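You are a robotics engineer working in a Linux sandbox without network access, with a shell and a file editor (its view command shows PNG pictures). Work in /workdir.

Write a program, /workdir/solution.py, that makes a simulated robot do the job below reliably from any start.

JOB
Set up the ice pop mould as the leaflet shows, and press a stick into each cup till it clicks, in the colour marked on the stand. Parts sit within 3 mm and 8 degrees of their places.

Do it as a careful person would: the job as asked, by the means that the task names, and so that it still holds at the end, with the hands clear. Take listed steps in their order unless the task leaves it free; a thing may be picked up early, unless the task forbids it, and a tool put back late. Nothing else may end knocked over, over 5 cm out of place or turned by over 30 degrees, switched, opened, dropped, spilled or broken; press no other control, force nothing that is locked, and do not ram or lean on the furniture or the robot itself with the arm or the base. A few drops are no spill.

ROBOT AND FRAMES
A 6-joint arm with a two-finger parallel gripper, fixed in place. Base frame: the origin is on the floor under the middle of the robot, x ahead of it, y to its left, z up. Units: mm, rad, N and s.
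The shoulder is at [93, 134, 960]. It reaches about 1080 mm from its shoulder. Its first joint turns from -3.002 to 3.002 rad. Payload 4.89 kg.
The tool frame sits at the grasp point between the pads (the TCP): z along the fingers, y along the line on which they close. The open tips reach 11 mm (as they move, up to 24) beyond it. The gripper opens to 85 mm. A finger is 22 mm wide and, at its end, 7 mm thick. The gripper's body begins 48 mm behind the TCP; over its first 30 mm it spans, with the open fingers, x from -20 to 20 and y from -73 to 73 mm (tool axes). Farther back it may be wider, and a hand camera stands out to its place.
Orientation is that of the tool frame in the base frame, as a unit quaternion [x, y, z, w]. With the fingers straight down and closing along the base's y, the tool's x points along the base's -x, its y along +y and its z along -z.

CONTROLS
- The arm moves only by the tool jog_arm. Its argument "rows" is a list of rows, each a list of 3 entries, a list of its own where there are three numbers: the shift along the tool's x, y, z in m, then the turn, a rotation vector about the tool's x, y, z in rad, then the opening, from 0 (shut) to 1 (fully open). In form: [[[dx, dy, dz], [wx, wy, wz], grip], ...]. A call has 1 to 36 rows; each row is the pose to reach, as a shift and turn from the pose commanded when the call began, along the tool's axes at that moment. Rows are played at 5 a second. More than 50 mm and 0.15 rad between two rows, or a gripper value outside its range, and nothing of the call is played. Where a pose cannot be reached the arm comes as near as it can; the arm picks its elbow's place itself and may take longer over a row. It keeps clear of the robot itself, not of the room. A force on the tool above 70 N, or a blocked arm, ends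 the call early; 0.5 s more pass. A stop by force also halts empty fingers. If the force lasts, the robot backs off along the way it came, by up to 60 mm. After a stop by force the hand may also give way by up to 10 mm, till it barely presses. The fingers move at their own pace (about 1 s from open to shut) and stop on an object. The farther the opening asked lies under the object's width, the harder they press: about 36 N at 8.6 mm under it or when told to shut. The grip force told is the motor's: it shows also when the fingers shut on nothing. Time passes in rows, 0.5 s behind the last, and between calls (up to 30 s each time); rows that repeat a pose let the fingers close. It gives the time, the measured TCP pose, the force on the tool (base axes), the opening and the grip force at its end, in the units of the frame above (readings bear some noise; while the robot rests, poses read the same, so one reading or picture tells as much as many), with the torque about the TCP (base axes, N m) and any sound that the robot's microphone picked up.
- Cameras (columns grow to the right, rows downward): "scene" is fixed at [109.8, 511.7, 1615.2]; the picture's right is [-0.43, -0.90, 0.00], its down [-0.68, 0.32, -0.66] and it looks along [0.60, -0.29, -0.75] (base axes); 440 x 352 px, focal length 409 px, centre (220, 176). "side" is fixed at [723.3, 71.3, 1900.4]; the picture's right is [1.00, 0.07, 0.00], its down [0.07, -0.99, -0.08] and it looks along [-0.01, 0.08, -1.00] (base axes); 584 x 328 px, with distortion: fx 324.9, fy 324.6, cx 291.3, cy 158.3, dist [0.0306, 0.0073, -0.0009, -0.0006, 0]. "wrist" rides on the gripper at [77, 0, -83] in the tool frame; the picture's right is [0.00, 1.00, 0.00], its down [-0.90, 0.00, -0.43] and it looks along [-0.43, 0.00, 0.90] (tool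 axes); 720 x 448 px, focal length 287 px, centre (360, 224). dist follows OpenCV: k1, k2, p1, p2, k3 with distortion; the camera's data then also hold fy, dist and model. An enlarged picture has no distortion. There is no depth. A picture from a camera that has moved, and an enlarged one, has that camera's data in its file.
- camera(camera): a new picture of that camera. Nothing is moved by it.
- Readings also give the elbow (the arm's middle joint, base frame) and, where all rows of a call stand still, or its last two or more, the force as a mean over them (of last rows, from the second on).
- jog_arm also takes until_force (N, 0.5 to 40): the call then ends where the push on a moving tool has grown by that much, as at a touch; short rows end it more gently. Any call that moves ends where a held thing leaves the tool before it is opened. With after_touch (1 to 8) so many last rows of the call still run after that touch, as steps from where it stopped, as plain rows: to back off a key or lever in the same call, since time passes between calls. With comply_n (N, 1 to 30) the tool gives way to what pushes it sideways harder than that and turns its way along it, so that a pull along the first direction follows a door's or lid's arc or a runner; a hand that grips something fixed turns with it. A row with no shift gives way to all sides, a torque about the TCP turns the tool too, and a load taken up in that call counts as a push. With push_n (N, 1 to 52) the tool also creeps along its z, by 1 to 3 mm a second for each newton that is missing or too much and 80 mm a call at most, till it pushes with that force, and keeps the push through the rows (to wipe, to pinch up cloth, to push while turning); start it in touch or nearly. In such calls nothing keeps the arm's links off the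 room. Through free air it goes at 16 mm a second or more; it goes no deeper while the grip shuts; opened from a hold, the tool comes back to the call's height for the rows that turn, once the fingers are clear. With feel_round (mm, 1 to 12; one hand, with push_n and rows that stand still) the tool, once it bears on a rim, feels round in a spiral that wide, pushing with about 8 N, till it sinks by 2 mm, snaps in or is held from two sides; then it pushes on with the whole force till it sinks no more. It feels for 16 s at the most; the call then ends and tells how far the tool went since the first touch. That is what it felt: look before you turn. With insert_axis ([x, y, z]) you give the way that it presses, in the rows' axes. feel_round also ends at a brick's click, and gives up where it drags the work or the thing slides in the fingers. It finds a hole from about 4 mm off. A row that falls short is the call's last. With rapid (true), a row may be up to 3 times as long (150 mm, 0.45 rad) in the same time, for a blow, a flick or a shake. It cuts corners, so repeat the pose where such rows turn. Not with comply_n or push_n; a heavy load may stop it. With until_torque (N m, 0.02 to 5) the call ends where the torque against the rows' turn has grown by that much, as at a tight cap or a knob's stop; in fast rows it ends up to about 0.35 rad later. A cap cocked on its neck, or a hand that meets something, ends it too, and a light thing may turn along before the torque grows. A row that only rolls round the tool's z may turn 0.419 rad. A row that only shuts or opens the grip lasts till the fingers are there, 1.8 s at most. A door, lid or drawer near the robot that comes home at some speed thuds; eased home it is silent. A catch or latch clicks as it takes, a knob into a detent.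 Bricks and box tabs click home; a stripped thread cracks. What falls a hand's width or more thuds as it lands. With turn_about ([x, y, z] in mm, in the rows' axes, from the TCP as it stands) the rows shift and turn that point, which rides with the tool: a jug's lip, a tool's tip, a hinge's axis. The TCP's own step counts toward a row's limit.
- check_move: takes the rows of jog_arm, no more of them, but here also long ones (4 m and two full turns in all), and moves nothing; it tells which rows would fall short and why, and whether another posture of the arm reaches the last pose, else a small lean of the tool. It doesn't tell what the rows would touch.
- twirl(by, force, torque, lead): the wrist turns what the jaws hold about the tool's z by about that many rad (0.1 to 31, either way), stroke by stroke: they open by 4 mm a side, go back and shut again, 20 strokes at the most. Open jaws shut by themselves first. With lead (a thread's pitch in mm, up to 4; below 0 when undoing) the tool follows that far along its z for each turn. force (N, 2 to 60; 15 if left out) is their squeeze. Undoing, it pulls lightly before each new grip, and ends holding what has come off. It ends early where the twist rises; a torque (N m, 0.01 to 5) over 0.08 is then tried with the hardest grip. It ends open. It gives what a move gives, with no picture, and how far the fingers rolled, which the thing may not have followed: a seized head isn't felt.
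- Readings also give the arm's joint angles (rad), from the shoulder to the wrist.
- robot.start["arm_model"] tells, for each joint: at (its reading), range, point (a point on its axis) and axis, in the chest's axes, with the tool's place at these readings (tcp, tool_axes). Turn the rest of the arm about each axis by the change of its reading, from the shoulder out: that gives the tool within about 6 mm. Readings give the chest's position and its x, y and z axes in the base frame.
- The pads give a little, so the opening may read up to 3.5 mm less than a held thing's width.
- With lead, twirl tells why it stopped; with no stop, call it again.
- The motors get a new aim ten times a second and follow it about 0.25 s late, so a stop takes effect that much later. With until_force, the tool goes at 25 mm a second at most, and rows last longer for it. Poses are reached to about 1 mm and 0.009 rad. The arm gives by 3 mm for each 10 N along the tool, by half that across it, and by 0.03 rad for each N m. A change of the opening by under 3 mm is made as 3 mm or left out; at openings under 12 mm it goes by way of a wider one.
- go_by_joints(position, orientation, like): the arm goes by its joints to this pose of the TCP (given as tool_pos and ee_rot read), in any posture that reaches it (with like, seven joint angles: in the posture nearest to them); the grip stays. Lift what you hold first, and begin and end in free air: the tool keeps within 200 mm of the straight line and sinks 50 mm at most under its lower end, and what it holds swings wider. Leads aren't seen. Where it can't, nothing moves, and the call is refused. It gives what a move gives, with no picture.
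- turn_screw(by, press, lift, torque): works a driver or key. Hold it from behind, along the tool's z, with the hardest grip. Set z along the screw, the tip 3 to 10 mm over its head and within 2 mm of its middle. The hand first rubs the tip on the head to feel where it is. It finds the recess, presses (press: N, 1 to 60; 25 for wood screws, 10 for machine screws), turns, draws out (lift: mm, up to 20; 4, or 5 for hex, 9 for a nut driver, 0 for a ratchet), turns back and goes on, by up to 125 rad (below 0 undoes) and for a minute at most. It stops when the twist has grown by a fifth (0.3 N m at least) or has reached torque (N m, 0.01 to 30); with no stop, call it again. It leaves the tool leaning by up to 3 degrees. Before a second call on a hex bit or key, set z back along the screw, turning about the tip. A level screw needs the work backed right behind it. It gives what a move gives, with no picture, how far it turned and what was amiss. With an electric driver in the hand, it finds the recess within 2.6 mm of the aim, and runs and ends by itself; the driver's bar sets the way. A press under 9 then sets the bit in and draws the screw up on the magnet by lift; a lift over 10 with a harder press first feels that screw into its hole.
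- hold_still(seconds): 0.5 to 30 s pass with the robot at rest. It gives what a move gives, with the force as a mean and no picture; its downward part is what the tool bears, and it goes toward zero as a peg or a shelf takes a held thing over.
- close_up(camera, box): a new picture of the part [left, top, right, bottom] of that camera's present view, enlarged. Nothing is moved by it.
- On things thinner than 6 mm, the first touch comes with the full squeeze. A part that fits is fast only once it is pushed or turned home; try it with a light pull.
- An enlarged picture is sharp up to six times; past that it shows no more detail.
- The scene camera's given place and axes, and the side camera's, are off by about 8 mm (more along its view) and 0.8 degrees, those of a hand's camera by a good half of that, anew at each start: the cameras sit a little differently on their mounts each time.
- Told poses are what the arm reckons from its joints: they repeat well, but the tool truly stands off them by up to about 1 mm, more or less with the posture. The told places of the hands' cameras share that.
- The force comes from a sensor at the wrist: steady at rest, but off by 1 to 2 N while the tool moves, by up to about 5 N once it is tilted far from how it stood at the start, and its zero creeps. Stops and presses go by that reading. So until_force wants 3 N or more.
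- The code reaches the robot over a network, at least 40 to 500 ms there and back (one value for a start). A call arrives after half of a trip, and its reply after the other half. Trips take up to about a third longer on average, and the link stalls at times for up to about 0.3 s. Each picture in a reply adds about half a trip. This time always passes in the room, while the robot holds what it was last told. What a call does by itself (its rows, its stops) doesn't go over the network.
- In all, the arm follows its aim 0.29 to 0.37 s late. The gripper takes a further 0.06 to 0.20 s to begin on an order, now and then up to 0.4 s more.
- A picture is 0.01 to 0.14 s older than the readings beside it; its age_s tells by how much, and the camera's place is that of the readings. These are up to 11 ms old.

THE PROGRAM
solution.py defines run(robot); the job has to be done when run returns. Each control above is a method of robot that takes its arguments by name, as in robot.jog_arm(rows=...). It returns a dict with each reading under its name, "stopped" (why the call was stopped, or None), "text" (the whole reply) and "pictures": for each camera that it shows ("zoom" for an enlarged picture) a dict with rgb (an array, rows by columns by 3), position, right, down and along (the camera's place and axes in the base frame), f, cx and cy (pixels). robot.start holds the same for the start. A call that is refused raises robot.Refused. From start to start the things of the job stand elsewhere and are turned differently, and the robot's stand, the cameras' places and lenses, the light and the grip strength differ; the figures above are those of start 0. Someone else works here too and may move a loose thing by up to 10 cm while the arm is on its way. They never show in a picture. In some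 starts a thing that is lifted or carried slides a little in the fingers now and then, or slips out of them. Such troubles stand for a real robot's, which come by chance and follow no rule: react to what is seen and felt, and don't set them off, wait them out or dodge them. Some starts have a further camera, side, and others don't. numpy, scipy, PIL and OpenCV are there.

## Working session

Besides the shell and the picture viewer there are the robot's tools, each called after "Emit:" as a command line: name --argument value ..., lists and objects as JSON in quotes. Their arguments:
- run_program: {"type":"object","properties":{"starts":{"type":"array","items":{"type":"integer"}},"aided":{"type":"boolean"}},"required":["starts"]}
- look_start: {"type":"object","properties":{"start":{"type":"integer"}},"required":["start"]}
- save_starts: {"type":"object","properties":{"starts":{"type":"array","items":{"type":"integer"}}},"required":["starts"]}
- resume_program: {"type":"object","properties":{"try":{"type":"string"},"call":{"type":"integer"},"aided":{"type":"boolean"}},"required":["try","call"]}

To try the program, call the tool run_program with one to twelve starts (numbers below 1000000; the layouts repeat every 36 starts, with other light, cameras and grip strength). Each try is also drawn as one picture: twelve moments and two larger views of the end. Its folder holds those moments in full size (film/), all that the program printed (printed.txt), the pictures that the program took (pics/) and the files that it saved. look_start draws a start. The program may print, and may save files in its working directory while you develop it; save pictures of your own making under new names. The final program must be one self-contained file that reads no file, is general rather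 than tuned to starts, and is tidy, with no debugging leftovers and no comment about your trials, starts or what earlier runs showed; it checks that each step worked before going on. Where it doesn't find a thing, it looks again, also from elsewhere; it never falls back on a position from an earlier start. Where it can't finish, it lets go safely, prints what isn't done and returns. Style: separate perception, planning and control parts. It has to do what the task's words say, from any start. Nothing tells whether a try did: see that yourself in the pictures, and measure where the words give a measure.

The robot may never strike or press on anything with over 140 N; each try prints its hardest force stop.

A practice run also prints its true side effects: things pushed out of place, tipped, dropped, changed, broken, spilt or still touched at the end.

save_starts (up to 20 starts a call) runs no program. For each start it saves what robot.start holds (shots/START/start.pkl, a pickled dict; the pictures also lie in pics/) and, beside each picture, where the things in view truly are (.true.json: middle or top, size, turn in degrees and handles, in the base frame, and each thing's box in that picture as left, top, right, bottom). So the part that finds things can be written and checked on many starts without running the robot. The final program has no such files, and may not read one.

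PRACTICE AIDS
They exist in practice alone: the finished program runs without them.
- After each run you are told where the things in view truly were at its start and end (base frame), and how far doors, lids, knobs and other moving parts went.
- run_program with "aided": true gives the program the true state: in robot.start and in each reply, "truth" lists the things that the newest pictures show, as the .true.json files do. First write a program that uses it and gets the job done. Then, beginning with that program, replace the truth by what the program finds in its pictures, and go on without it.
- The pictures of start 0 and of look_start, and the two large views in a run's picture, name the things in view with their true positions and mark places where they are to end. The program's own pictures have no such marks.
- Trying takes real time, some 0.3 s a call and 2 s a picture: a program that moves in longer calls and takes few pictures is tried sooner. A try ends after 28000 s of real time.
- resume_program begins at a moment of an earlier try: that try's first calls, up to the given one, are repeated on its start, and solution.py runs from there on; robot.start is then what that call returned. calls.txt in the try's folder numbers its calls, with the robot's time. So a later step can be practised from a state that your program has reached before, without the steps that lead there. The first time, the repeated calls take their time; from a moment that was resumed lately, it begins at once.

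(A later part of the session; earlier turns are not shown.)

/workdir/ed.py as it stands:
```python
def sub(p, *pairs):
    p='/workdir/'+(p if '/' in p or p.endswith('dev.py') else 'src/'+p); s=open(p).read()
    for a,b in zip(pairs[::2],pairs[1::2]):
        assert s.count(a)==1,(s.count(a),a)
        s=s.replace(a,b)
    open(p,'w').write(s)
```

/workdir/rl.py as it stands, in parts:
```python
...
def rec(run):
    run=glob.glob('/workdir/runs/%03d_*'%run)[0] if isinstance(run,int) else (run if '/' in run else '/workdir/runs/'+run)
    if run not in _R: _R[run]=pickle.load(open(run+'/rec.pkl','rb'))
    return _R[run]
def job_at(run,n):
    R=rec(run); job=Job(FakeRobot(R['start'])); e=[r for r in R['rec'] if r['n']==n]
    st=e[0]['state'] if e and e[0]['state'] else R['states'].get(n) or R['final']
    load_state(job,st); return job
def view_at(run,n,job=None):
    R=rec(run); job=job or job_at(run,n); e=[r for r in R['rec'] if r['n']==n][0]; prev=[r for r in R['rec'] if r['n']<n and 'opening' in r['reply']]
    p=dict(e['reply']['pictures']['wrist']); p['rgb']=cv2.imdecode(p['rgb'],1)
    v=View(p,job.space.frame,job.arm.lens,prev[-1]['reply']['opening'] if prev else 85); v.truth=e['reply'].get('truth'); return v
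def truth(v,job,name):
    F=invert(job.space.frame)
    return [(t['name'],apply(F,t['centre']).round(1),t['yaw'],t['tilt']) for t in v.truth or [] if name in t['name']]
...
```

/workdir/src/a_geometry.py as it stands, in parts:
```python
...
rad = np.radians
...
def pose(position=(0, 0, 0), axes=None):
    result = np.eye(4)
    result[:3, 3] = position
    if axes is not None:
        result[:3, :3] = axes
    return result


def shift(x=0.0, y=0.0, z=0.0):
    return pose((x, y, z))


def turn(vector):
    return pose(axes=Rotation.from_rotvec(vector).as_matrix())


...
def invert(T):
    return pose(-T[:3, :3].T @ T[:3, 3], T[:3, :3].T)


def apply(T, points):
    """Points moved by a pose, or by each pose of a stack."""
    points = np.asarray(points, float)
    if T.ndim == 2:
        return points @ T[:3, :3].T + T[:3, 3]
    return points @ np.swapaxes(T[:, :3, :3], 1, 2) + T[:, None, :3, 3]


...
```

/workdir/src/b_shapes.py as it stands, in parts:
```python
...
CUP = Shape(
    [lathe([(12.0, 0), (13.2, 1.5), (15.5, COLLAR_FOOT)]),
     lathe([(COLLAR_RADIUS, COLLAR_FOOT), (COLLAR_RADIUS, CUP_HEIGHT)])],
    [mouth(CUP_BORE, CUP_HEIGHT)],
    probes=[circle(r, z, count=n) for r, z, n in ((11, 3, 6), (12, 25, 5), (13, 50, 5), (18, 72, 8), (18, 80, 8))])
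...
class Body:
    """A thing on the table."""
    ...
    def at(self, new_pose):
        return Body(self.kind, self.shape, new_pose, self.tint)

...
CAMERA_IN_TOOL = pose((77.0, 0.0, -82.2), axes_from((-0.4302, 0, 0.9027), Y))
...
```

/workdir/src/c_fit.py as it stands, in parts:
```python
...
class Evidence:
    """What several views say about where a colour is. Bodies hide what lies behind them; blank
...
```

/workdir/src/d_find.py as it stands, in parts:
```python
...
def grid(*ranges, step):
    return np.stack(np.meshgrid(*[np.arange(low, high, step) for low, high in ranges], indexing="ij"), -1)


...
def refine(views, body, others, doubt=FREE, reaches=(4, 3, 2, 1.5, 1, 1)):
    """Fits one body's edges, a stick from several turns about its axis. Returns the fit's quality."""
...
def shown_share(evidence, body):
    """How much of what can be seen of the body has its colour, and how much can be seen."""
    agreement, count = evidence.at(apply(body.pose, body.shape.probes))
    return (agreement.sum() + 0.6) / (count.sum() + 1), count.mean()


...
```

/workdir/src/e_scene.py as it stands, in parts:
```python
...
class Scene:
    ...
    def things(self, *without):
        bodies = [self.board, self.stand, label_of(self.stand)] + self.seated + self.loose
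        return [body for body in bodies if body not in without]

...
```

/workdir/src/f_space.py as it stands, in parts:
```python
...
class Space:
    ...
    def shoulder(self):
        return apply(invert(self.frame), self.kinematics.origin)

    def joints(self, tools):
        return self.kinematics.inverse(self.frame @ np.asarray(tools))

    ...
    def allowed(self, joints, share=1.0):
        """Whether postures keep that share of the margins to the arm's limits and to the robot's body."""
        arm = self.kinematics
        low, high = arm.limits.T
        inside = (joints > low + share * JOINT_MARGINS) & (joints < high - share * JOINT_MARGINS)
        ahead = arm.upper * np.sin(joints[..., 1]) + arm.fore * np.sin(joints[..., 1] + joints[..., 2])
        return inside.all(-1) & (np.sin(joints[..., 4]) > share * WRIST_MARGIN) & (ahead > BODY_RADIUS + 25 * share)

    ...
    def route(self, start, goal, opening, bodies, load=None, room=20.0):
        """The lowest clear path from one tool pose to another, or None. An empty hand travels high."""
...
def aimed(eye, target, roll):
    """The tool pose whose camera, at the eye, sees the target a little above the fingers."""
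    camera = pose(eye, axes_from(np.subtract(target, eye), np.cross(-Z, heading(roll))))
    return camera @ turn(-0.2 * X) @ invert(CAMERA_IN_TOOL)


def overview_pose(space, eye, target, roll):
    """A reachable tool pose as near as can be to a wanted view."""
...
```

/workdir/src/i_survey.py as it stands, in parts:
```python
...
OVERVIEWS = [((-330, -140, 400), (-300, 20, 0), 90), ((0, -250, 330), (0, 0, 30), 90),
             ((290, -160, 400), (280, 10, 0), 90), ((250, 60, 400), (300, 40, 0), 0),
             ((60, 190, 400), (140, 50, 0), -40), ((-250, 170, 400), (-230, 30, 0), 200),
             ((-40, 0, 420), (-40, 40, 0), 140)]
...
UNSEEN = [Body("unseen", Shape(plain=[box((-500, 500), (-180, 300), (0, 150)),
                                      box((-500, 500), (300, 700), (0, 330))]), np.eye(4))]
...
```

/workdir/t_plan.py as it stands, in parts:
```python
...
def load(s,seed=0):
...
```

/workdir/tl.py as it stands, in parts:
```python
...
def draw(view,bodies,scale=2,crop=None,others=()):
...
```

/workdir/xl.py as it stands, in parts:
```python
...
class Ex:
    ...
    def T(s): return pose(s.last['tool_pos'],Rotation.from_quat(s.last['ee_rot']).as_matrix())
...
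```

```bash
cd /workdir && grep -E "MAP|feel|push|FEEL" runs/020_start2/dev.log | cut -c1-330 | tail -32; ls *.py
```

```text
[107] MAP 5.0 -- (-3.2,-1.4) -- (-2.8,-1.4) -- (-1.1,-1.1) IN (-0.9,-1.1) -- (-0.4,-1.8) -- (0.5,-1.5)
[125] MAP 5.0 -- (-3.2,-0.7) -- (-2.3,-1.2) -- (-2.1,-1.1) IN (-0.8,-1.0) -- (-0.3,-0.9) -- (0.3,-1.2)
[143] MAP 5.0 -- (-3.4,-0.6) -- (-3.2,-0.8) IN (-1.7,-0.6) IN (-0.9,-0.6) IN (-0.1,-0.7) -- (0.3,-0.9)
[161] MAP 5.0 -- (-3.5,-0.1) -- (-2.6,-0.4) IN (-1.6,-0.2) IN (-0.9,-0.6) -- (-0.2,-0.7) -- (0.6,-0.8)
[179] MAP 5.0 -- (-3.3,0.6) -- (-2.4,-0.1) IN (-1.8,0.1) IN (-0.9,-0.3) IN (-0.1,0.9) -- (0.9,0.6)
[180] MAP stand [813.0, 92.0, 794.0]
[198] MAP 15.0 -- (-3.4,-3.0) -- (-2.5,-3.4) -- (-2.4,-3.5) -- (-0.5,-3.7) -- (-0.8,-3.5) -- (0.4,-3.9)
[216] MAP 15.0 -- (-2.9,-3.5) -- (-3.0,-3.5) -- (-1.5,-3.2) -- (-1.6,-3.3) -- (-0.2,-2.8) -- (0.5,-3.4)
[234] MAP 15.0 -- (-2.6,-2.6) -- (-2.3,-2.9) -- (-2.6,-2.9) -- (-0.7,-2.8) -- (-0.6,-2.6) -- (0.1,-3.3)
[252] MAP 15.0 -- (-2.8,-2.5) -- (-2.9,-2.5) -- (-2.2,-3.0) -- (-0.6,-3.0) -- (-0.9,-2.9) -- (1.5,-2.8)
[270] MAP 15.0 -- (-3.3,-2.3) -- (-2.5,-2.8) IN (-1.7,-1.9) -- (-1.2,-2.7) IN (-0.0,-2.3) -- (0.1,-2.9)
[271] MAP stand [813.0, 92.0, 794.0]
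[274]     jog 5 {'push_n': 8, 'feel_round': 5} t 501.6 [ 24.1  32.4 101.9] F [0.4 0.6 2.2] op 43.9 ff 24.4 the tool went since the first touch: [1.4, 5.2, -17.3] / stopped in row 5: it sank and bears again, or is held from two sides
[274] MAP feel 2.5 0 [-0.5  0.1 -0. ] ool_pos: [853.6, 97.1, 841.0] / ee_rot: [0.382, 0.924, 0.007, -0.021] / ft_force: [0.7, 0.1, 2.2] / mean force: [0.61, -0.3, 5.29] / torque: [0.3, 0.37, 0.07] / opening: 43.9 / finger_force: 24.4 / joint angles: [-0.054, 0.888, 0.0, 1.051, 1.906, 1.545, 0.73] / elbow: [390.1, -10.9, 1228.1] 
[276] MAP stand [813.0, 92.0, 794.0]
[279]     jog 5 {'push_n': 8, 'feel_round': 5} t 510.6 [ 23.6  32.5 101.9] F [2.2 1.1 1.2] op 43.9 ff 24.9 the tool went since the first touch: [-1.9, -1.2, -15.6] / stopped in row 5: it sank and bears again, or is held from two sides
[279] MAP feel 0 2.5 [-1.   0.2 -0. ]  [853.3, 97.5, 841.0] / ee_rot: [0.388, 0.921, 0.006, -0.017] / ft_force: [2.3, -0.8, 1.2] / mean force: [-0.54, -1.06, 3.69] / torque: [-0.01, 0.17, 0.02] / opening: 43.9 / finger_force: 24.9 / joint angles: [-0.054, 0.885, 0.0, 1.061, 1.918, 1.546, 0.744] / elbow: [389.1, -11.1, 1229.0] / 
[281] MAP stand [813.0, 92.0, 794.0]
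[284]     jog 5 {'push_n': 8, 'feel_round': 5} t 521.1 [ 24.1  30.8 109.2] F [-0.1 -0.2  1. ] op 43.9 ff 23.7 the tool went since the first touch: [1.7, -1.1, -9.4] / stopped in row 5: it sank and bears again, or is held from two sides
[284] MAP feel -2.5 -2.5 [-0.5 -1.4  7.3] s: [852.5, 96.0, 848.3] / ee_rot: [0.372, 0.928, 0.01, -0.013] / ft_force: [-0.2, -0.1, 1.0] / mean force: [1.65, -1.11, 5.27] / torque: [-0.03, -0.04, 0.02] / opening: 43.9 / finger_force: 23.7 / joint angles: [-0.056, 0.869, 0.0, 1.072, 1.923, 1.543, 0.705] / elbow: [385.1, -11.0, 1233
[286] MAP stand [813.0, 92.0, 794.0]
bod2.py
build.py
dev.py
dims.py
e1.py
e2.py
e3.py
e4.py
ed.py
kin.py
lay.py
mont.py
p1.py
p2.py
p3.py
rl.py
solution.py
t1.py
t10.py
t2.py
t3.py
t4.py
t5.py
t6.py
t7.py
t8.py
t_cal.py
t_dbg.py
t_dense.py
t_find.py
t_fing.py
t_grip.py
t_hand.py
t_loc.py
t_plan.py
t_reach.py
t_route.py
t_y.py
tl.py
x1.py
x_rail.py
xl.py
xlib.py
```

```bash
cd /workdir && cat > t11.py <<'E'
exec(open('/workdir/rl.py').read())
run='023_start5'; R=rec(run)
ns=[r['n'] for r in R['rec'] if r['name']=='camera' and 109<=r['n']<=122]
print(ns)
job=job_at(run,122); sc=job.scene
views=[view_at(run,n,job) for n in ns]
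print(truth(views[0],job,'cup'))
cups=[Body('cup',CUP,shift(*p),'white') for p in ((-440,-95,0.5),(-409,-38.5,0),(-310.7,24.5,9.3))]
for c in cups:
    t=c.at(c.pose); print(c.pose[:3,3], refine(views,t,sc.things()), shown_share(Evidence(views,'white',sc.things()),t), t.pose[:3,3])
ims=[draw(v,cups,scale=1,others=sc.things()) for v in views]
cv2.imwrite('/tmp/a.png',np.vstack([np.hstack(ims[i:i+2]) for i in (0,2,4)]))
E
OMP_NUM_THREADS=1 python3 t11.py
```

```text
[111, 113, 116, 118, 120, 122]
[('mould cup', array([-408.6,  -38.3,   41.2]), 108.0, 0), ('mould cup', array([-271.4,  -32.6,   50.2]), 0.0, 0), ('mould cup', array([-145.5, -141.4,   41.2]), -115.0, 0), ('mould cup', array([-311. ,   25.4,   50.2]), -45.0, 0), ('mould cup', array([-378.9,   56.5,   41.2]), 147.0, 0), ('mould cup', array([-440.4,  -95.6,   41.2]), 4.0, 0)]
[-440.   -95.     0.5] (0.0, 0) (np.float32(0.6), np.float32(0.0)) [-440.   -95.     0.5]
[-409.   -38.5    0. ] (0.8196189333708161, 87) (np.float32(0.8815098), np.float32(0.71875)) [-408.32  -38.44    1.9 ]
[-310.7   24.5    9.3] (0.7645208528931691, 178) (np.float32(0.8114237), np.float32(1.15625)) [-310.3    24.63   10.48]
```

View /tmp/a.png

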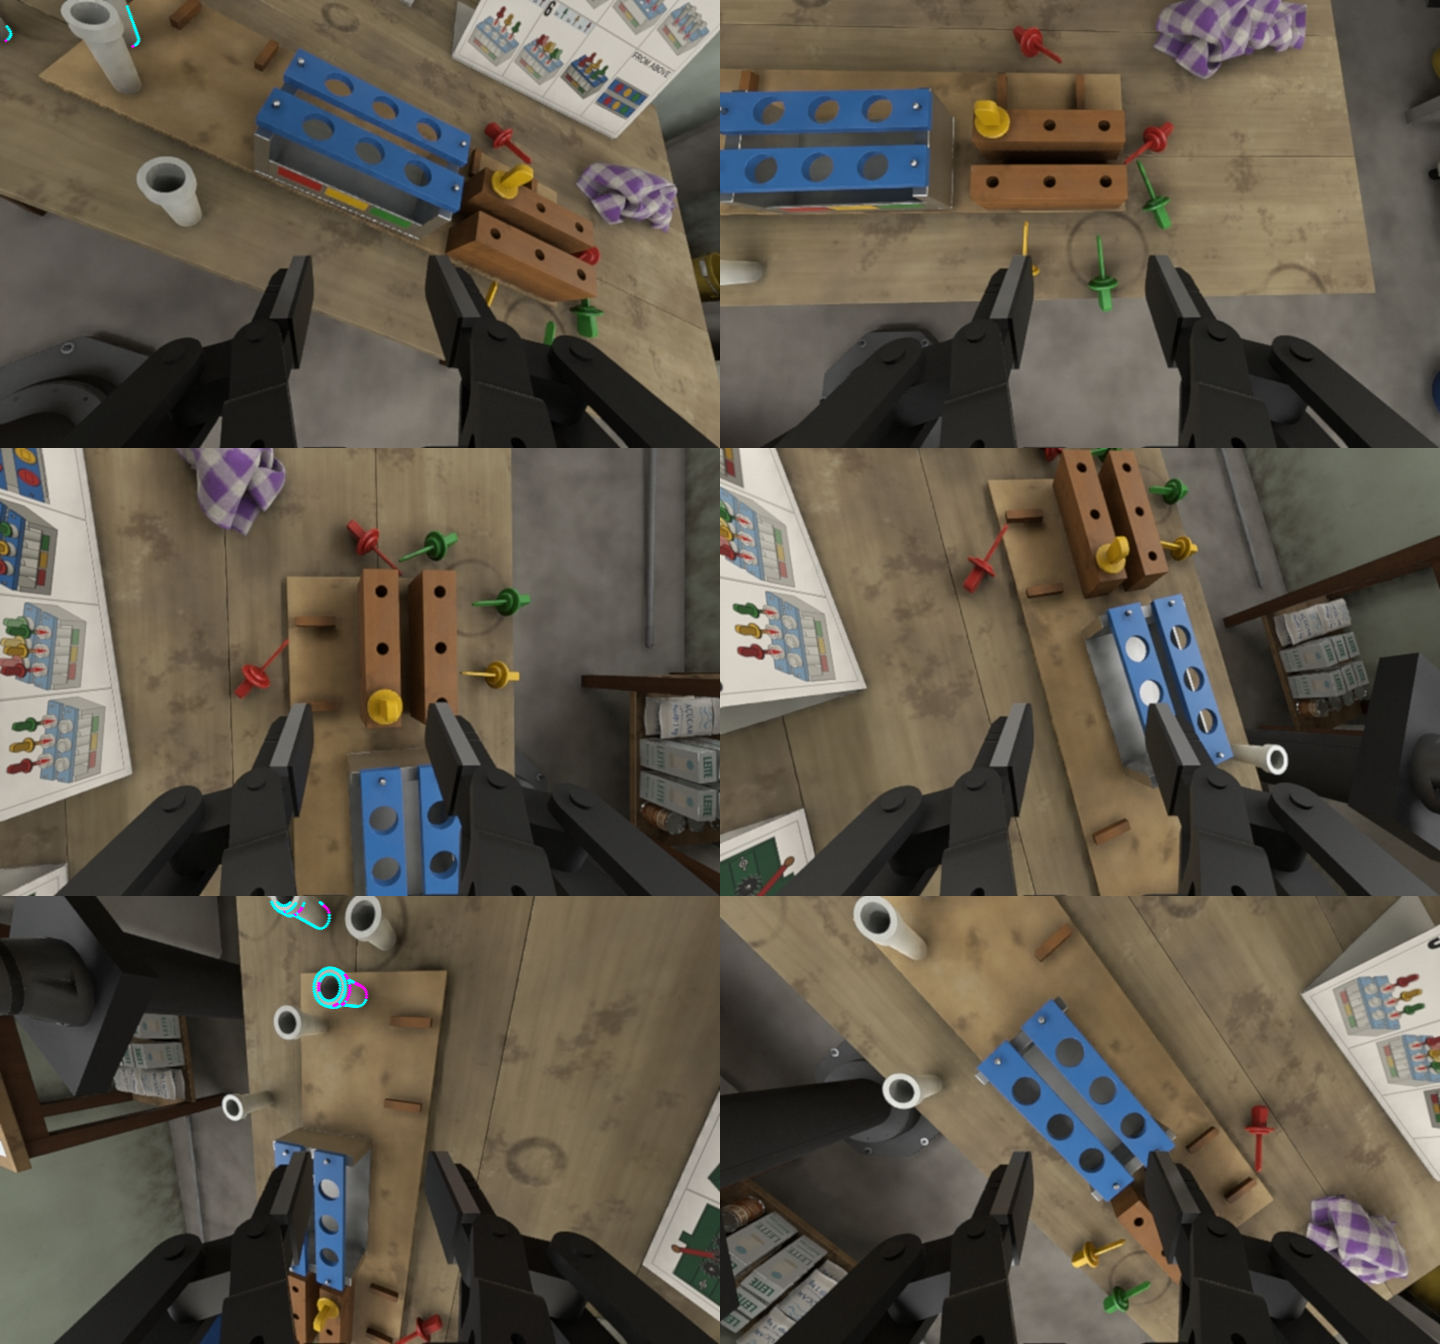

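```bash
cd /workdir && cat src/f_space.py; cat t_find.py | head -60
```

```text
# ======================================================================================
# Planning: where the arm can go
# ======================================================================================

class Kinematics:
    """The six-joint arm, solved in closed form for the elbow-up posture."""

    def __init__(self, start):
        model = start["arm_model"]
        points = np.array(model["point"]) + start["chest position"]
        axes = np.array(model["axis"])
        tcp = np.array(model["tcp"]) + start["chest position"]
        self.origin = points[0]
        self.upper = np.linalg.norm(np.cross(points[3] - points[1], axes[1]))
        self.fore = np.linalg.norm(np.cross(points[4] - points[3], axes[1]))
        self.side = (points[5] - points[0]) @ axes[1]
        self.wrist = abs((points[6] - points[5]) @ axes[5])
        self.hand = (tcp - points[5]) @ axes[6]
        self.limits = np.delete(np.array(model["range"]), 2, axis=0)

    def _directions(self, first):
        zero = np.zeros_like(first)
        return (np.stack([np.cos(first), np.sin(first), zero], -1),
                np.stack([-np.sin(first), np.cos(first), zero], -1))

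    def forward(self, joints):
        """Tool poses in the base frame, and the places of the arm's joints."""
        q = np.atleast_2d(joints)
        out, across = self._directions(q[:, 0])
        sin, cos = (lambda a: np.sin(a)[:, None]), (lambda a: np.cos(a)[:, None])
        fore_angle = q[:, 1] + q[:, 2]
        pitch = fore_angle - q[:, 3]
        elbow = self.origin + self.upper * (sin(q[:, 1]) * out + cos(q[:, 1]) * Z)
        wrist = elbow + self.fore * (sin(fore_angle) * out + cos(fore_angle) * Z)
        link = cos(pitch) * out - sin(pitch) * Z
        z = (-cos(pitch) * Z - sin(pitch) * out) * sin(q[:, 4]) + across * cos(q[:, 4])
        x = -link * cos(q[:, 5]) - np.cross(z, link) * sin(q[:, 5])
        knuckle = wrist + self.side * across
        centre = knuckle + self.wrist * link
        poses = np.tile(np.eye(4), (len(q), 1, 1))
        poses[:, :3] = np.stack([x, np.cross(z, x), z, centre + self.hand * z], -1)
        return poses, (elbow, wrist, knuckle, centre)

    def inverse(self, poses):
        """Joint angles for tool poses in the base frame; NaN where out of reach."""
        poses = np.reshape(poses, (-1, 4, 4))
        x, z = poses[:, :3, 0], poses[:, :3, 2]
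        centre = poses[:, :3, 3] - self.hand * z - self.origin
        dot = lambda a, b: np.sum(a * b, -1)
        with np.errstate(invalid="ignore", divide="ignore"):
            first = (np.arctan2(centre[:, 1], centre[:, 0])
                     - np.arcsin(self.side / np.hypot(centre[:, 0], centre[:, 1])))
            out, across = self._directions(first)
            fifth = np.arccos(np.clip(dot(z, across), -1, 1))
            pitch = np.arctan2(-dot(z, out), -z[:, 2])
            link = np.cos(pitch)[:, None] * out - np.sin(pitch)[:, None] * Z
            sixth = np.arctan2(-dot(x, np.cross(z, link)), -dot(x, link))
            wrist = centre - self.wrist * link
            ahead, up = dot(wrist, out), wrist[:, 2]
            elbow = np.arccos((ahead ** 2 + up ** 2 - self.upper ** 2 - self.fore ** 2)
                              / (2 * self.upper * self.fore))
            second = np.arctan2(ahead, up) - np.arctan2(self.fore * np.sin(elbow),
                                                        self.upper + self.fore * np.cos(elbow))
        return np.stack([first, second, elbow, second + elbow - pitch, fifth, sixth], -1)


JOINT_MARGINS = np.array([0.1, 0.1, 0.14, 0.08, 0.1, 0.07])
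WRIST_MARGIN = 0.3      # keeps the fifth joint off its singular position
BODY_RADIUS = 165.0     # the wrist has to stay this far from the first joint's axis
FAR = 40.0              # gaps are not measured beyond this


class Space:
    """What the arm can reach and what it would touch. Poses are in the board's frame."""

    def __init__(self, start):
        self.kinematics = Kinematics(start)
        self.frame = np.eye(4)

    @property
    def shoulder(self):
        return apply(invert(self.frame), self.kinematics.origin)

    def joints(self, tools):
        return self.kinematics.inverse(self.frame @ np.asarray(tools))

    def tools(self, joints):
        return invert(self.frame) @ self.kinematics.forward(joints)[0]

    def allowed(self, joints, share=1.0):
        """Whether postures keep that share of the margins to the arm's limits and to the robot's body."""
        arm = self.kinematics
        low, high = arm.limits.T
        inside = (joints > low + share * JOINT_MARGINS) & (joints < high - share * JOINT_MARGINS)
        ahead = arm.upper * np.sin(joints[..., 1]) + arm.fore * np.sin(joints[..., 1] + joints[..., 2])
        return inside.all(-1) & (np.sin(joints[..., 4]) > share * WRIST_MARGIN) & (ahead > BODY_RADIUS + 25 * share)

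    def _balls(self, joints, opening, load):
        """Centres and radii of balls round hand, load and arm, and the hand's gap to the forearm."""
        tools, places = self.kinematics.forward(joints)
        elbow, wrist, knuckle, centre = places
        pads, rest = hand_balls(float(opening))
        hand = np.vstack([pads, rest + (0, 0, 0, 2.0)] + ([] if load is None else [load]))
        centres, radii = [apply(tools, hand[:, :3])], [hand[:, 3]]
        across, link, z = unit(knuckle - wrist), unit(centre - knuckle), tools[:, :3, 2]
        for a, b, count, radius in ((elbow, elbow + 140 * across, 3, 68), (elbow, wrist, 11, 48),
                                    (wrist - 25 * across, knuckle, 6, 55), (knuckle - 25 * link, centre, 5, 55),
                                    (centre - 25 * z, centre, 2, 55), (centre, centre + 90 * z, 4, 46)):
            centres.append(np.linspace(a, b, count, axis=1))
            radii.append(np.full(count, radius))
        big = hand[:, 3] > 9
        apart = np.linalg.norm(centres[0][:, big, None] - centres[2][:, None], axis=-1).min(-1)
        own_gap = (apart - hand[big, 3]).min(-1) - 60
        return apply(invert(self.frame), np.concatenate(centres, 1)), np.concatenate(radii), own_gap

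    def gaps(self, joints, opening, bodies, load=None):
        """For each posture, the least gap to the table, to the arm itself and to each body."""
        openings = np.broadcast_to(np.round(opening), len(joints))
        result = np.empty((len(joints), 2 + len(bodies)))
        for value in np.unique(openings):
            centres, radii, own_gap = self._balls(joints[openings == value], value, load)
            result[openings == value] = np.column_stack([(centres[..., 2] - radii).min(1), own_gap,
                                                         ball_gaps(centres, radii, bodies)])
        return result.clip(max=FAR)

    def along(self, first, last, straight):
        """Closely spaced postures between two others, with the TCP on a line or left to swing."""
        ends = self.tools([first, last])
        count = int(max(distance(*ends) / 8, np.abs(last - first).max() / 0.04)) + 2
        joints = np.linspace(first, last, count)
        if straight:
            tools = self.tools(joints)
            tools[:, :3, 3] = line(ends[0, :3, 3], ends[1, :3, 3], count)
            joints = self.joints(tools)
            if not self.allowed(joints[1:-1], 0.5).all() or np.abs(np.diff(joints, axis=0)).max() > 0.2:
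                return None
        return joints

    def raised(self, tool, height):
        """The posture with the tool at least this high, drawn toward the robot if need be."""
        if tool[2, 3] >= height:
            return self.joints(tool)[0]
        inward = unit((self.shoulder - tool[:3, 3]) * (1, 1, 0))
        tools = [pose((height - tool[2, 3]) * Z + pull * inward) @ tool for pull in range(0, 240, 15)]
        joints = self.joints(tools)
        joints = joints[self.allowed(joints) & (abs(joints[:, 5] - self.joints(tool)[0, 5]) < 1)]
        return joints[0] if len(joints) else None

    def route(self, start, goal, opening, bodies, load=None, room=20.0):
        """The lowest clear path from one tool pose to another, or None. An empty hand travels high."""
        ends = self.joints([start, goal])
        if not np.isfinite(ends).all():
            return None
        at_ends = (self.gaps(ends, opening, bodies, load) - 1.5).clip(max=3)
        heights = (0, 110, 140, 170, 210, 260, 330, 420)[2 * (load is None and distance(start, goal) > 100):]
        for straight, height in sorted(itertools.product((True, False), heights),
                                       key=lambda option: option[1] + 120 * (not option[0])):
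            stops = [ends[0], self.raised(start, height), self.raised(goal, height), ends[1]]
            if any(stop is None for stop in stops):
                continue
            legs = [self.along(a, b, straight) for a, b in zip(stops, stops[1:])]
            if any(leg is None for leg in legs):
                continue
            joints = np.vstack(legs)
            tools = self.tools(joints)
            aside = np.linalg.norm(tools[:, None, :2, 3] - np.array([start, goal])[:, :2, 3], axis=-1)
            needed = (at_ends + 0.25 * aside[..., None]).min(1).clip(max=room)
            if (self.gaps(joints, opening, bodies, load) >= needed).all():
                return tools
        return None


def ball_gaps(centres, radii, bodies):
    """The least gap between each set of balls and each body, up to FAR."""
    result = np.full((len(centres), len(bodies)), FAR)
    top = max((apply(body.pose, body.shape.corners)[:, 2].max() for body in bodies), default=0)
    sets, balls = np.nonzero(centres[..., 2] - radii < top + FAR)
    points, sizes = centres[sets, balls], radii[balls]

    def box_gap(places, low, high):
        return np.linalg.norm(np.maximum(np.maximum(low - places, places - high), 0), axis=1)

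    for column, body in enumerate(bodies):
        corners = apply(body.pose, body.shape.corners)
        near = np.flatnonzero(box_gap(points, corners.min(0), corners.max(0)) - sizes < FAR)
        local = apply(invert(body.pose), points[near])
        for solid in body.shape.solids:
            gap = box_gap(local, solid.low, solid.high) - sizes[near]
            close = gap < FAR / 2
            gap[close] = np.maximum(solid.gap(local[close]) - sizes[near][close],
                                    np.where(gap[close] > -sizes[near][close], gap[close], -np.inf))
            np.minimum.at(result[:, column], sets[near], gap)
    return result


def aimed(eye, target, roll):
    """The tool pose whose camera, at the eye, sees the target a little above the fingers."""
    camera = pose(eye, axes_from(np.subtract(target, eye), np.cross(-Z, heading(roll))))
    return camera @ turn(-0.2 * X) @ invert(CAMERA_IN_TOOL)


def overview_pose(space, eye, target, roll):
    """A reachable tool pose as near as can be to a wanted view."""
    inward = unit((space.shoulder - eye) * (1, 1, 0))
    tools = np.array([aimed(eye + pull * inward, target, roll + rad(extra))
                      for pull in range(0, 400, 20) for extra in (0, 15, -15, 30, -30)])
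    tools = tools[space.allowed(space.joints(tools), 2.0)]
    return tools[0] if len(tools) else None


exec(open('/workdir/tl.py').read())
VERB='-v' in sys.argv; EXTRA=2*("-x" in sys.argv)
MAPS=[]
def survey(s):
    L=pickle.load(open(SURVEYS[s]+'/log.pkl','rb')); lens=Lens(); t0=time.time()
    B=L['B']@nudge(np.random.default_rng(s).normal(size=6)*[8,8,6,0,0,0.02])
    V=[View(e['pic'],B,lens,85) for e in L['log']]
    lens.gain=TABLE_COLOUR/table_colour(V)
    bodies=calibrate(V); b0=bodies[0].pose; b0=pose(b0[:3,3],turn(yaw_of(b0)*Z)[:3,:3]); B=B@b0
    for v in V: v.told=invert(b0)@v.told
    for b in bodies: b.pose=invert(b0)@b.pose
    print('==',s,len(bodies),'frame',step_between(L['B'],B)*DEG,'mount',step_between(np.eye(4),lens.mount)*DEG,'%.1fs'%(time.time()-t0))
    if VERB: [print(show(b)) for b in bodies]
    stand=bodies[1]; print('label',read_label(V,stand,bodies)); bodies.append(label_of(stand)); over=table_top(V)
    for kind,tint,n in [('stick',t,2) for t in STICK_TINTS]+[('cup','white',6)]:
        bodies+=find_parts(V,kind,tint,n,bodies,over)
    T=lay.things(s); out=[]
    for b in bodies[5:]:
        c=apply(B,b.middle); t=min([t for t in T if b.kind in t['name']],key=lambda t:np.linalg.norm(t['centre']-c))
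        out.append('%s %.1f/%.0f'%(b.tint[0],np.linalg.norm(t['centre']-c),np.degrees(tilt_of(b.pose))-t['tilt']))
    print(len(out),' | '.join(out),'%.1fs'%(time.time()-t0))
    cl=find_clutter(V,bodies,over); h=(cl[0].shape.solids[0].distances<0).sum(2).T[::-1]
    im=cv2.resize(cv2.applyColorMap((h*7).astype('u1'),cv2.COLORMAP_JET),None,fx=5,fy=5,interpolation=0)
    for b in bodies:
        for so in b.shape.solids:
            p=apply(b.pose,so.points); cv2.polylines(im,[cv2.convexHull(np.c_[(p[:,0]+645)/2,(555-p[:,1])/2].astype('i4'))],True,(255,255,255))
    cv2.putText(im,str(s),(5,380),0,0.7,(0,255,255)); MAPS.append(im)
    pickle.dump((B,cl[0].shape.solids[0].distances<0,[(b.kind,b.tint,b.pose) for b in bodies]),open(f'v/found{s}.pkl','wb'))
    return V,bodies
if __name__=='__main__':
  for s in [int(a) for a in sys.argv[1:] if a[0]!='-'] or SURVEYS:
    V,bodies=survey(s)
  mont(MAPS,3,scale=0.8)
```

```bash
cd /workdir && cat t_plan.py; cat lay.py | head -30; cat src/a_geometry.py | sed -n 1,60p
```

```text
exec(open('/workdir/tl.py').read())
def load(s,seed=0):
    S=pickle.load(open(f'shots/{s}/start.pkl','rb')); sp=Space(S); rnd=np.random.default_rng(s+100*seed); clutter=[]
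    if os.path.exists(f'v/found{s}.pkl') and not seed:
        B,filled,bs=pickle.load(open(f'v/found{s}.pkl','rb')); sp.frame=B
        parts=[Body(k,SHAPES[k],P,t) for k,t,P in bs if k in('cup','stick','rail')]
        clutter=[Body('clutter',Shape(plain=[Heap(grid(*AREA,(5,340),step=10.),filled)]),np.eye(4))]
    else:
        T=lay.things(s); o,R,z,L,r=lay.frame(T); yaw=np.arctan2(R[0,1],R[0,0]); sp.frame=shift(*o,z)@turn(yaw*Z); F=invert(sp.frame)
        parts=[Body('rail',RAIL,P,'blue') for P in RAIL_STARTS]
        for t in T:
            k='cup' if 'cup' in t['name'] else 'stick' if 'stick' in t['name'] else None
            if not k: continue
            y=rad(t['yaw'])-yaw; tl=rad(t['tilt']); roll=0
            if k=='stick' and t['tilt']>45:
                roll=rnd.choice([-1,1])*rad(90 if 109<t['tilt']<114 else 38 if 102<t['tilt']<106 else 0)
                Rm=turn((y+roll)*Z)@turn(tl*Y)@turn(roll*Z)
            else: Rm=turn(y*Z)@turn(tl*Y)
            P=pose(apply(F,t['centre']))@Rm@shift(z=-41 if k=='cup' else 11.5)
            parts.append(Body(k,SHAPES[k],P,'white' if k=='cup' else t['name'].split()[0]))
        cups=[p for p in parts if p.kind=='cup']
        clutter=[Body('clutter',Shape(plain=[box((-500,500),(310,500),(0,300))]),np.eye(4))]
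    steps=leaflet_steps(); sc=Scene([x for st in steps for x in st],Body('board',BOARD,np.eye(4),'wood'),Body('stand',STAND,STAND_START,'white'),parts,np.array([0,-1,-180.]))
    sc.clutter=clutter; sc.marks=list(STICK_TINTS)
    return sp,sc,Planner(sp,sc,steps)
lean=lambda T:np.degrees(np.arccos(np.clip(-T[2,2],-1,1)))
def kind_of(g): return '' if g.hold.flats is HANDLE_FLATS else ' stem' if g.hold.flats is STEM_FLATS else ' disc' if g.hold.width<5 else ''
def sim(s,seed=0):
    sp,sc,pl=load(s,seed); t0=time.process_time(); out=[]; tool=pose((0,0,320),np.diag([-1,1,-1.]))@turn(rad(45)*Z); worst=0
    ncup=sum(p.kind=='cup' for p in sc.loose)
    while pl.open_seats():
        r=pl.next_move(tool)
        if r is None: out.append('FAIL %s %s'%([x.name for x in pl.open_seats()],[show(b) for b in sc.loose if b.kind==pl.open_seats()[0].kind])); break
        seat,m=r; seat.attempts+=1; m.part.parkings+=isinstance(m.goal,ToParking); grip=invert(m.grasp.tool)@m.part.pose
        g='P' if isinstance(m.goal,ToParking) else 'L' if m.goal.loosely else 'F' if m.goal.in_place else 'S'
        if g=='P' and m.part.kind!=seat.kind: g='Pearly'
        out.append('%s%s>%s %.1f+%.1f s%.0f l%.0f/%.0f%s%s'%(m.part.kind[0],m.part.tint[0],g,m.grasp.cost,m.placing.cost,np.degrees(slant_of(grip)),lean(m.grasp.tool),lean(m.placing.tool),kind_of(m.grasp),
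            ' %s->%s'%(m.part.pose[:2,3].round().astype(int),m.placing.part[:2,3].round().astype(int)) if g[0]=='P' else ''))
        tool=m.placing.tool@shift(z=-BACK_OFF); j=sp.raised(tool,190)
        if j is not None: tool=sp.tools(j)[0]
        m.part.pose=m.placing.part
        if g in 'SF': sc.put_in(m.part,seat)
    print('==',s,len(out),'%.0fs'%(time.process_time()-t0),'cups',ncup,' | '.join(o for o in out if '-a' in sys.argv or 'FAIL' in o or '>P' in o or ('-b' in sys.argv and ' s0 ' not in o)),flush=True)
if __name__=='__main__':
  for a in [a for a in sys.argv[1:] if a[0]!='-'] or map(str,range(36)): sim(*map(int,a.split(':')))
import json,pickle,numpy as np,glob
def things(s):
    out=[]
    for c in ['scene','side','wrist']:
        try: t=json.load(open(f'shots/{s}/pics/000_{c}.true.json'))['things']
        except FileNotFoundError: continue
        for a in t:
            if not any(b['name']==a['name'] and b['centre']==a['centre'] for b in out): out.append(a)
    return out
def frame(T):
    r=sorted([t for t in T if 'rail' in t['name']],key=lambda t:-t['centre'][1])
    a,b=np.array(r[0]['centre']),np.array(r[1]['centre'])
    u=(b-a)[:2]; L=np.linalg.norm(u); u/=L; v=np.array([-u[1],u[0]])
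    return (a+b)[:2]/2-102*v,np.array([u,v]),a[2]-26,L,r
if __name__=='__main__':
  for s in range(36):
    T=things(s); o,R,z,L,r=frame(T)
    S=pickle.load(open(f'shots/{s}/start.pkl','rb'))
    loc=lambda t:tuple(int(x) for x in np.round(R@(np.array(t['centre'][:2])-o)))
    print(s,'o',o.round(),'yaw %.0f'%np.degrees(np.arctan2(R[0,1],R[0,0])),[t['yaw'] for t in r],'L %.0f'%L,'z',z,'sh',S['chest position'][2],'tcp',S['tool_pos'],len(S['pictures']),[loc(t) for t in T if 'stand' in t['name']], 'base',(R@-o).round())
    print('    cups',' '.join(f"{loc(t)}{'' if t['tilt']<3 else 'T%d'%t['tilt']}" for t in T if 'cup' in t['name']).replace(', ',','))
    print('    ',' '.join(f"{t['name'][0]}{loc(t)}z{int(t['centre'][2]-z)}t{t['tilt']}" for t in T if 'stick' in t['name']).replace(', ',','))
"""Sets up the ice pop mould: two rails, six cups and six sticks, in the leaflet's order.

The file has these parts: geometry, the shapes of the things, perception, planning and control.
Lengths are in mm, angles in rad. Poses are 4 x 4 matrices. Most of the work is done in the
board's frame: x along the board, y away from the labelled side, z up from the table top.
"""
import contextlib
import dataclasses
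import functools
import itertools

import cv2
import numpy as np
from scipy import ndimage
from scipy.spatial import ConvexHull
from scipy.spatial.transform import Rotation

# ======================================================================================
# Geometry
# ======================================================================================

X, Y, Z = np.eye(3)
rad = np.radians


def unit(v):
    v = np.asarray(v, float)
    return v / np.maximum(np.linalg.norm(v, axis=-1, keepdims=True), 1e-12)


def pose(position=(0, 0, 0), axes=None):
    result = np.eye(4)
    result[:3, 3] = position
    if axes is not None:
        result[:3, :3] = axes
    return result


def shift(x=0.0, y=0.0, z=0.0):
    return pose((x, y, z))


def turn(vector):
    return pose(axes=Rotation.from_rotvec(vector).as_matrix())


def nudge(step):
    """The pose made of a shift (first three numbers) and a rotation vector (last three)."""
    return pose(step[:3], Rotation.from_rotvec(step[3:6]).as_matrix())


def step_between(a, b):
    """The shift and rotation vector, in the axes of a, that lead from pose a to pose b."""
    relative = invert(a) @ b
    return np.r_[relative[:3, 3], Rotation.from_matrix(relative[:3, :3]).as_rotvec()]


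def invert(T):
    return pose(-T[:3, :3].T @ T[:3, 3], T[:3, :3].T)
```

```bash
cd /workdir && python3 - <<'E'
from ed import sub
sub('f_space.py', '''    return tools[0] if len(tools) else None
''', '''    return tools[0] if len(tools) else None


def in_sight(tools, places):
    """For each tool pose, which places its camera sees well, clear of the fingers."""
    local = np.array([apply(invert(tool @ CAMERA_IN_TOOL), places) for tool in tools])
    across, down = np.moveaxis(local[..., :2] / local[..., 2:].clip(min=1), -1, 0)
    return (np.abs(across) < 1.1) & (-0.65 < down) & (down < 0.15) & (np.linalg.norm(local, axis=-1) < 650)


def further_overviews(space, places, taken):
    """Reachable tool poses that see places which the poses taken so far see too seldom, the best first."""
    eyes = grid((-480, 481), (-180, 181), (420, 421), step=120.0).reshape(-1, 3)
    tools = np.array([aimed(eye, (eye[0] + aside, 30, 0), roll)
                      for eye in eyes for aside in (-150, 0, 150) for roll in rad(np.arange(0, 360, 30))])
    tools = tools[space.allowed(space.joints(tools), 2.0)]
    lacking = np.maximum(3 - in_sight(taken, places).sum(0), 0) ** 2
    gains = in_sight(tools, places) @ lacking
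    for tool in taken:
        gains[np.linalg.norm(tools[:, :3, 3] - tool[:3, 3], axis=1) < 100] = 0
    return [tools[i] for i in np.argsort(-gains) if gains[i] >= 12]
''')
E
cat > t12.py <<'E'
exec(open('/workdir/t_plan.py').read().split("if __name__")[0])
W=grid((-520,521),(-160,241),(40,41),step=40.).reshape(-1,3)
for s in map(int,sys.argv[1:]):
    sp,sc,pl=load(s,1); t0=time.time()
    tool=pose((0,0,420),np.diag([-1,1,-1.]))@turn(rad(45)*Z); taken=[]; why=''
    for eye,target,roll in OVERVIEWS:
        t=overview_pose(sp,np.array(eye,float),target,rad(roll))
        if t is None: why+='U'; continue
        if sp.route(tool,t,85,UNSEEN) is None: why+='R'; continue
        why+='.'; taken.append(t); tool=t
    c0=in_sight(taken,W).sum(0); ex=[]
    for k in range(6):
        for t in further_overviews(sp,W,taken)[:20]:
            if sp.route(tool,t,85,UNSEEN) is not None: taken.append(t); tool=t; ex.append((t@CAMERA_IN_TOOL)[:2,3].round().astype(int).tolist()); break
        else: break
    c=in_sight(taken,W).sum(0)
    print(s,sp.shoulder.round(),why,np.bincount(c0.clip(max=3),minlength=4),'->',np.bincount(c.clip(max=3),minlength=4),ex,'%.1fs'%(time.time()-t0))
    if len(sys.argv)<4: print(c0.reshape(27,11).T[::-1]); print(c.reshape(27,11).T[::-1])
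E
OMP_NUM_THREADS=1 python3 t12.py 5 0;OMP_NUM_THREADS=1 python3 t12.py 1 2 3 4 6 7 8 9 10 11 12
```

```text
5 [-317. -546.  220.] U...... [ 48  64  43 142] -> [  0   0  13 284] [[-240, -180], [-240, -60], [240, -60], [360, -180], [-480, -180], [240, -60]] 1.0s
[[0 0 0 1 1 1 1 1 1 0 0 1 2 2 2 3 3 3 4 4 4 2 1 1 1 0 0]
 [0 0 0 1 1 1 1 1 1 1 1 2 2 2 3 3 3 3 4 4 4 2 2 1 1 0 0]
 [0 0 0 1 1 1 1 1 1 2 3 3 3 3 4 4 4 4 5 5 4 3 3 3 2 1 1]
 [0 0 0 1 1 1 1 1 2 4 4 3 3 3 4 4 4 4 5 4 4 3 3 3 3 1 1]
 [0 0 0 0 1 1 1 2 3 4 4 3 3 4 4 4 4 4 4 4 4 3 3 3 3 1 1]
 [0 0 0 0 1 1 2 2 3 4 4 4 3 4 4 4 4 3 4 4 4 3 3 3 3 1 1]
 [0 0 0 0 1 2 2 3 3 3 4 4 3 4 4 4 3 3 4 4 4 3 2 2 2 1 1]
 [0 0 0 0 2 2 3 3 3 3 4 4 4 4 4 3 3 3 4 4 3 2 2 2 2 1 1]
 [0 0 0 0 1 3 3 3 3 3 4 4 5 4 3 3 3 3 3 3 3 2 2 2 2 1 1]
 [0 0 0 0 1 2 3 3 3 3 4 4 5 5 3 3 2 2 3 3 3 2 2 2 2 1 1]
 [0 0 0 0 1 2 2 3 3 3 3 3 4 2 1 1 1 1 2 2 2 1 1 1 1 0 0]]
[[2 3 3 4 3 3 3 3 3 3 3 3 4 3 3 4 4 4 5 5 5 4 3 3 3 2 2]
 [2 3 3 4 3 3 3 3 4 4 4 4 3 3 4 4 4 4 5 6 6 4 4 3 3 2 2]
 [3 3 3 4 4 3 3 3 4 5 5 5 4 4 5 5 5 5 7 8 7 6 5 5 4 3 3]
 [3 3 3 4 4 3 3 3 5 7 6 4 4 4 5 5 5 6 7 7 7 6 6 5 5 3 3]
 [3 3 3 3 4 3 3 4 5 5 5 4 4 5 5 5 6 6 6 7 7 6 6 6 6 3 3]
 [3 3 3 3 4 4 4 4 4 5 4 5 4 5 6 6 6 5 6 7 7 6 6 6 6 4 4]
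 [3 3 3 3 4 5 4 5 4 3 4 4 3 6 6 6 5 5 6 7 7 6 5 5 5 4 4]
 [3 3 3 3 5 5 6 4 3 3 4 4 5 5 5 5 5 5 6 7 6 5 5 5 5 4 4]
 [3 3 3 3 4 6 6 4 3 3 4 4 5 5 4 4 4 5 5 6 6 5 5 5 5 4 3]
 [3 3 3 3 4 5 5 3 3 3 4 4 5 6 4 4 3 3 4 6 6 5 5 5 4 3 3]
 [3 3 3 3 4 5 3 4 3 3 3 3 4 2 2 2 2 2 3 4 4 4 3 3 3 2 2]]
0 [-317. -647.  220.] ....... [ 18  56  43 180] -> [  0   0  12 285] [[-240, -180], [240, -60], [-240, 60], [240, -180], [0, -180], [-480, -180]] 0.9s
[[0 0 0 0 0 1 2 2 2 2 2 2 2 2 3 3 3 3 4 4 4 3 1 1 1 0 0]
 [0 0 0 0 1 2 3 3 3 3 3 4 3 3 4 4 3 3 4 4 4 3 2 1 1 0 0]
 [1 1 1 2 2 3 3 3 3 3 5 4 4 4 5 5 5 4 5 5 4 3 3 3 2 1 1]
 [1 1 2 2 2 3 3 3 3 5 5 4 4 4 5 5 5 4 5 4 4 3 3 3 3 1 1]
 [1 1 2 2 3 3 3 3 4 5 5 4 4 4 5 5 5 5 4 4 4 3 3 3 3 1 1]
 [1 1 1 2 3 3 3 3 4 5 5 4 4 5 5 5 5 3 4 4 4 3 3 3 2 1 1]
 [1 1 1 2 3 3 3 4 4 4 5 4 4 5 5 5 4 3 4 4 4 3 3 3 2 1 1]
 [1 1 1 2 3 3 4 4 4 4 5 4 4 5 5 4 4 3 4 4 4 3 3 2 2 1 1]
 [1 1 1 2 3 4 4 4 4 4 5 4 4 5 4 4 4 3 4 4 4 3 3 2 2 1 1]
 [1 1 1 2 3 4 4 4 4 4 5 4 5 5 4 4 4 3 4 4 4 3 2 2 2 1 1]
 [0 0 0 1 2 2 2 2 2 2 2 1 2 1 1 1 1 1 2 2 2 1 1 1 1 0 0]]
[[3 3 3 3 3 4 5 5 4 3 3 3 3 3 4 4 4 4 5 7 7 5 3 3 3 2 2]
 [3 3 3 3 4 5 6 7 6 4 4 5 4 4 5 5 4 4 6 7 7 6 4 3 3 2 2]
 [4 4 4 5 5 6 6 7 6 5 7 5 5 5 6 6 7 6 7 8 7 6 6 6 4 3 3]
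 [4 4 5 5 5 6 7 7 5 7 7 6 5 5 6 7 7 6 7 7 7 6 6 6 5 3 3]
 [4 4 5 5 6 6 7 7 6 7 7 6 6 6 7 7 7 7 6 7 7 6 6 6 6 3 3]
 [4 4 4 5 6 6 6 6 6 7 7 6 7 7 7 7 7 5 6 7 7 6 6 6 5 3 3]
 [4 4 4 5 6 6 6 7 5 5 7 7 7 8 7 7 6 5 6 7 7 6 6 6 5 4 3]
 [4 4 4 5 6 6 7 7 5 6 7 7 7 8 7 6 6 5 6 7 7 6 6 5 5 4 2]
 [3 4 4 5 6 7 7 7 6 6 7 6 6 8 6 6 6 5 6 7 7 6 6 5 4 3 2]
 [3 3 4 5 6 7 7 6 5 6 7 6 7 7 6 6 6 5 6 7 7 6 4 4 4 3 3]
 [2 2 2 3 5 5 5 4 3 3 3 3 4 3 3 2 3 3 4 5 4 3 3 3 3 2 2]]
1 [-368. -597.  220.] U...... [ 38  46  72 141] -> [  0   1  10 286] [[-240, -180], [480, -180], [-240, 180], [360, -180], [-480, -60], [240, -60]] 1.0s
2 [-469. -595.  220.] ....... [ 18  53  46 180] -> [  0   0   9 288] [[-240, 180], [360, -60], [-480, 180], [240, -180], [-360, -60], [120, -60]] 0.9s
3 [-318. -597.  220.] U...... [ 38  46  74 139] -> [  0   0  13 284] [[-240, -180], [240, -60], [-240, 180], [360, -180], [-480, -180], [-120, 180]] 1.0s
4 [-317. -547.  220.] U...... [ 48  64  43 142] -> [  0   0  13 284] [[-240, -180], [-240, -60], [240, -60], [360, -180], [-480, -180], [240, -60]] 1.0s
6 [-367. -647.  220.] ....... [ 18  56  43 180] -> [  0   0  16 281] [[-240, 60], [480, -180], [-360, -180], [360, -180], [-240, -180], [120, -60]] 0.9s
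7 [-368. -597.  220.] U...... [ 38  46  72 141] -> [  0   1  10 286] [[-240, -180], [480, -180], [-240, 180], [360, -180], [-480, 60], [120, 180]] 1.0s
8 [-417. -597.  220.] ....... [ 21  51  41 184] -> [  0   0  10 287] [[-240, 180], [360, -60], [-480, -180], [240, -180], [-480, -60], [0, -180]] 0.9s
9 [-518. -546.  220.] ....... [ 21  63  51 162] -> [  0   0  10 287] [[-360, -180], [360, -60], [-240, 180], [240, -180], [-120, -60], [120, -180]] 0.9s
10 [-467. -497.  220.] U...... [ 43  52  51 151] -> [  0   1  10 286] [[-240, -180], [-240, -180], [360, -60], [240, -180], [-480, 60], [0, -180]] 0.9s
11 [-467. -497.  220.] U...... [ 43  52  51 151] -> [  0   1  10 286] [[-240, -180], [-240, -180], [360, -60], [240, -180], [-480, 60], [0, -180]] 1.0s
12 [-467. -546.  220.] U...... [ 48  61  46 142] -> [  0   0  11 286] [[-240, -180], [-240, -180], [360, -60], [240, -180], [-240, 180], [120, -180]] 1.0s
```

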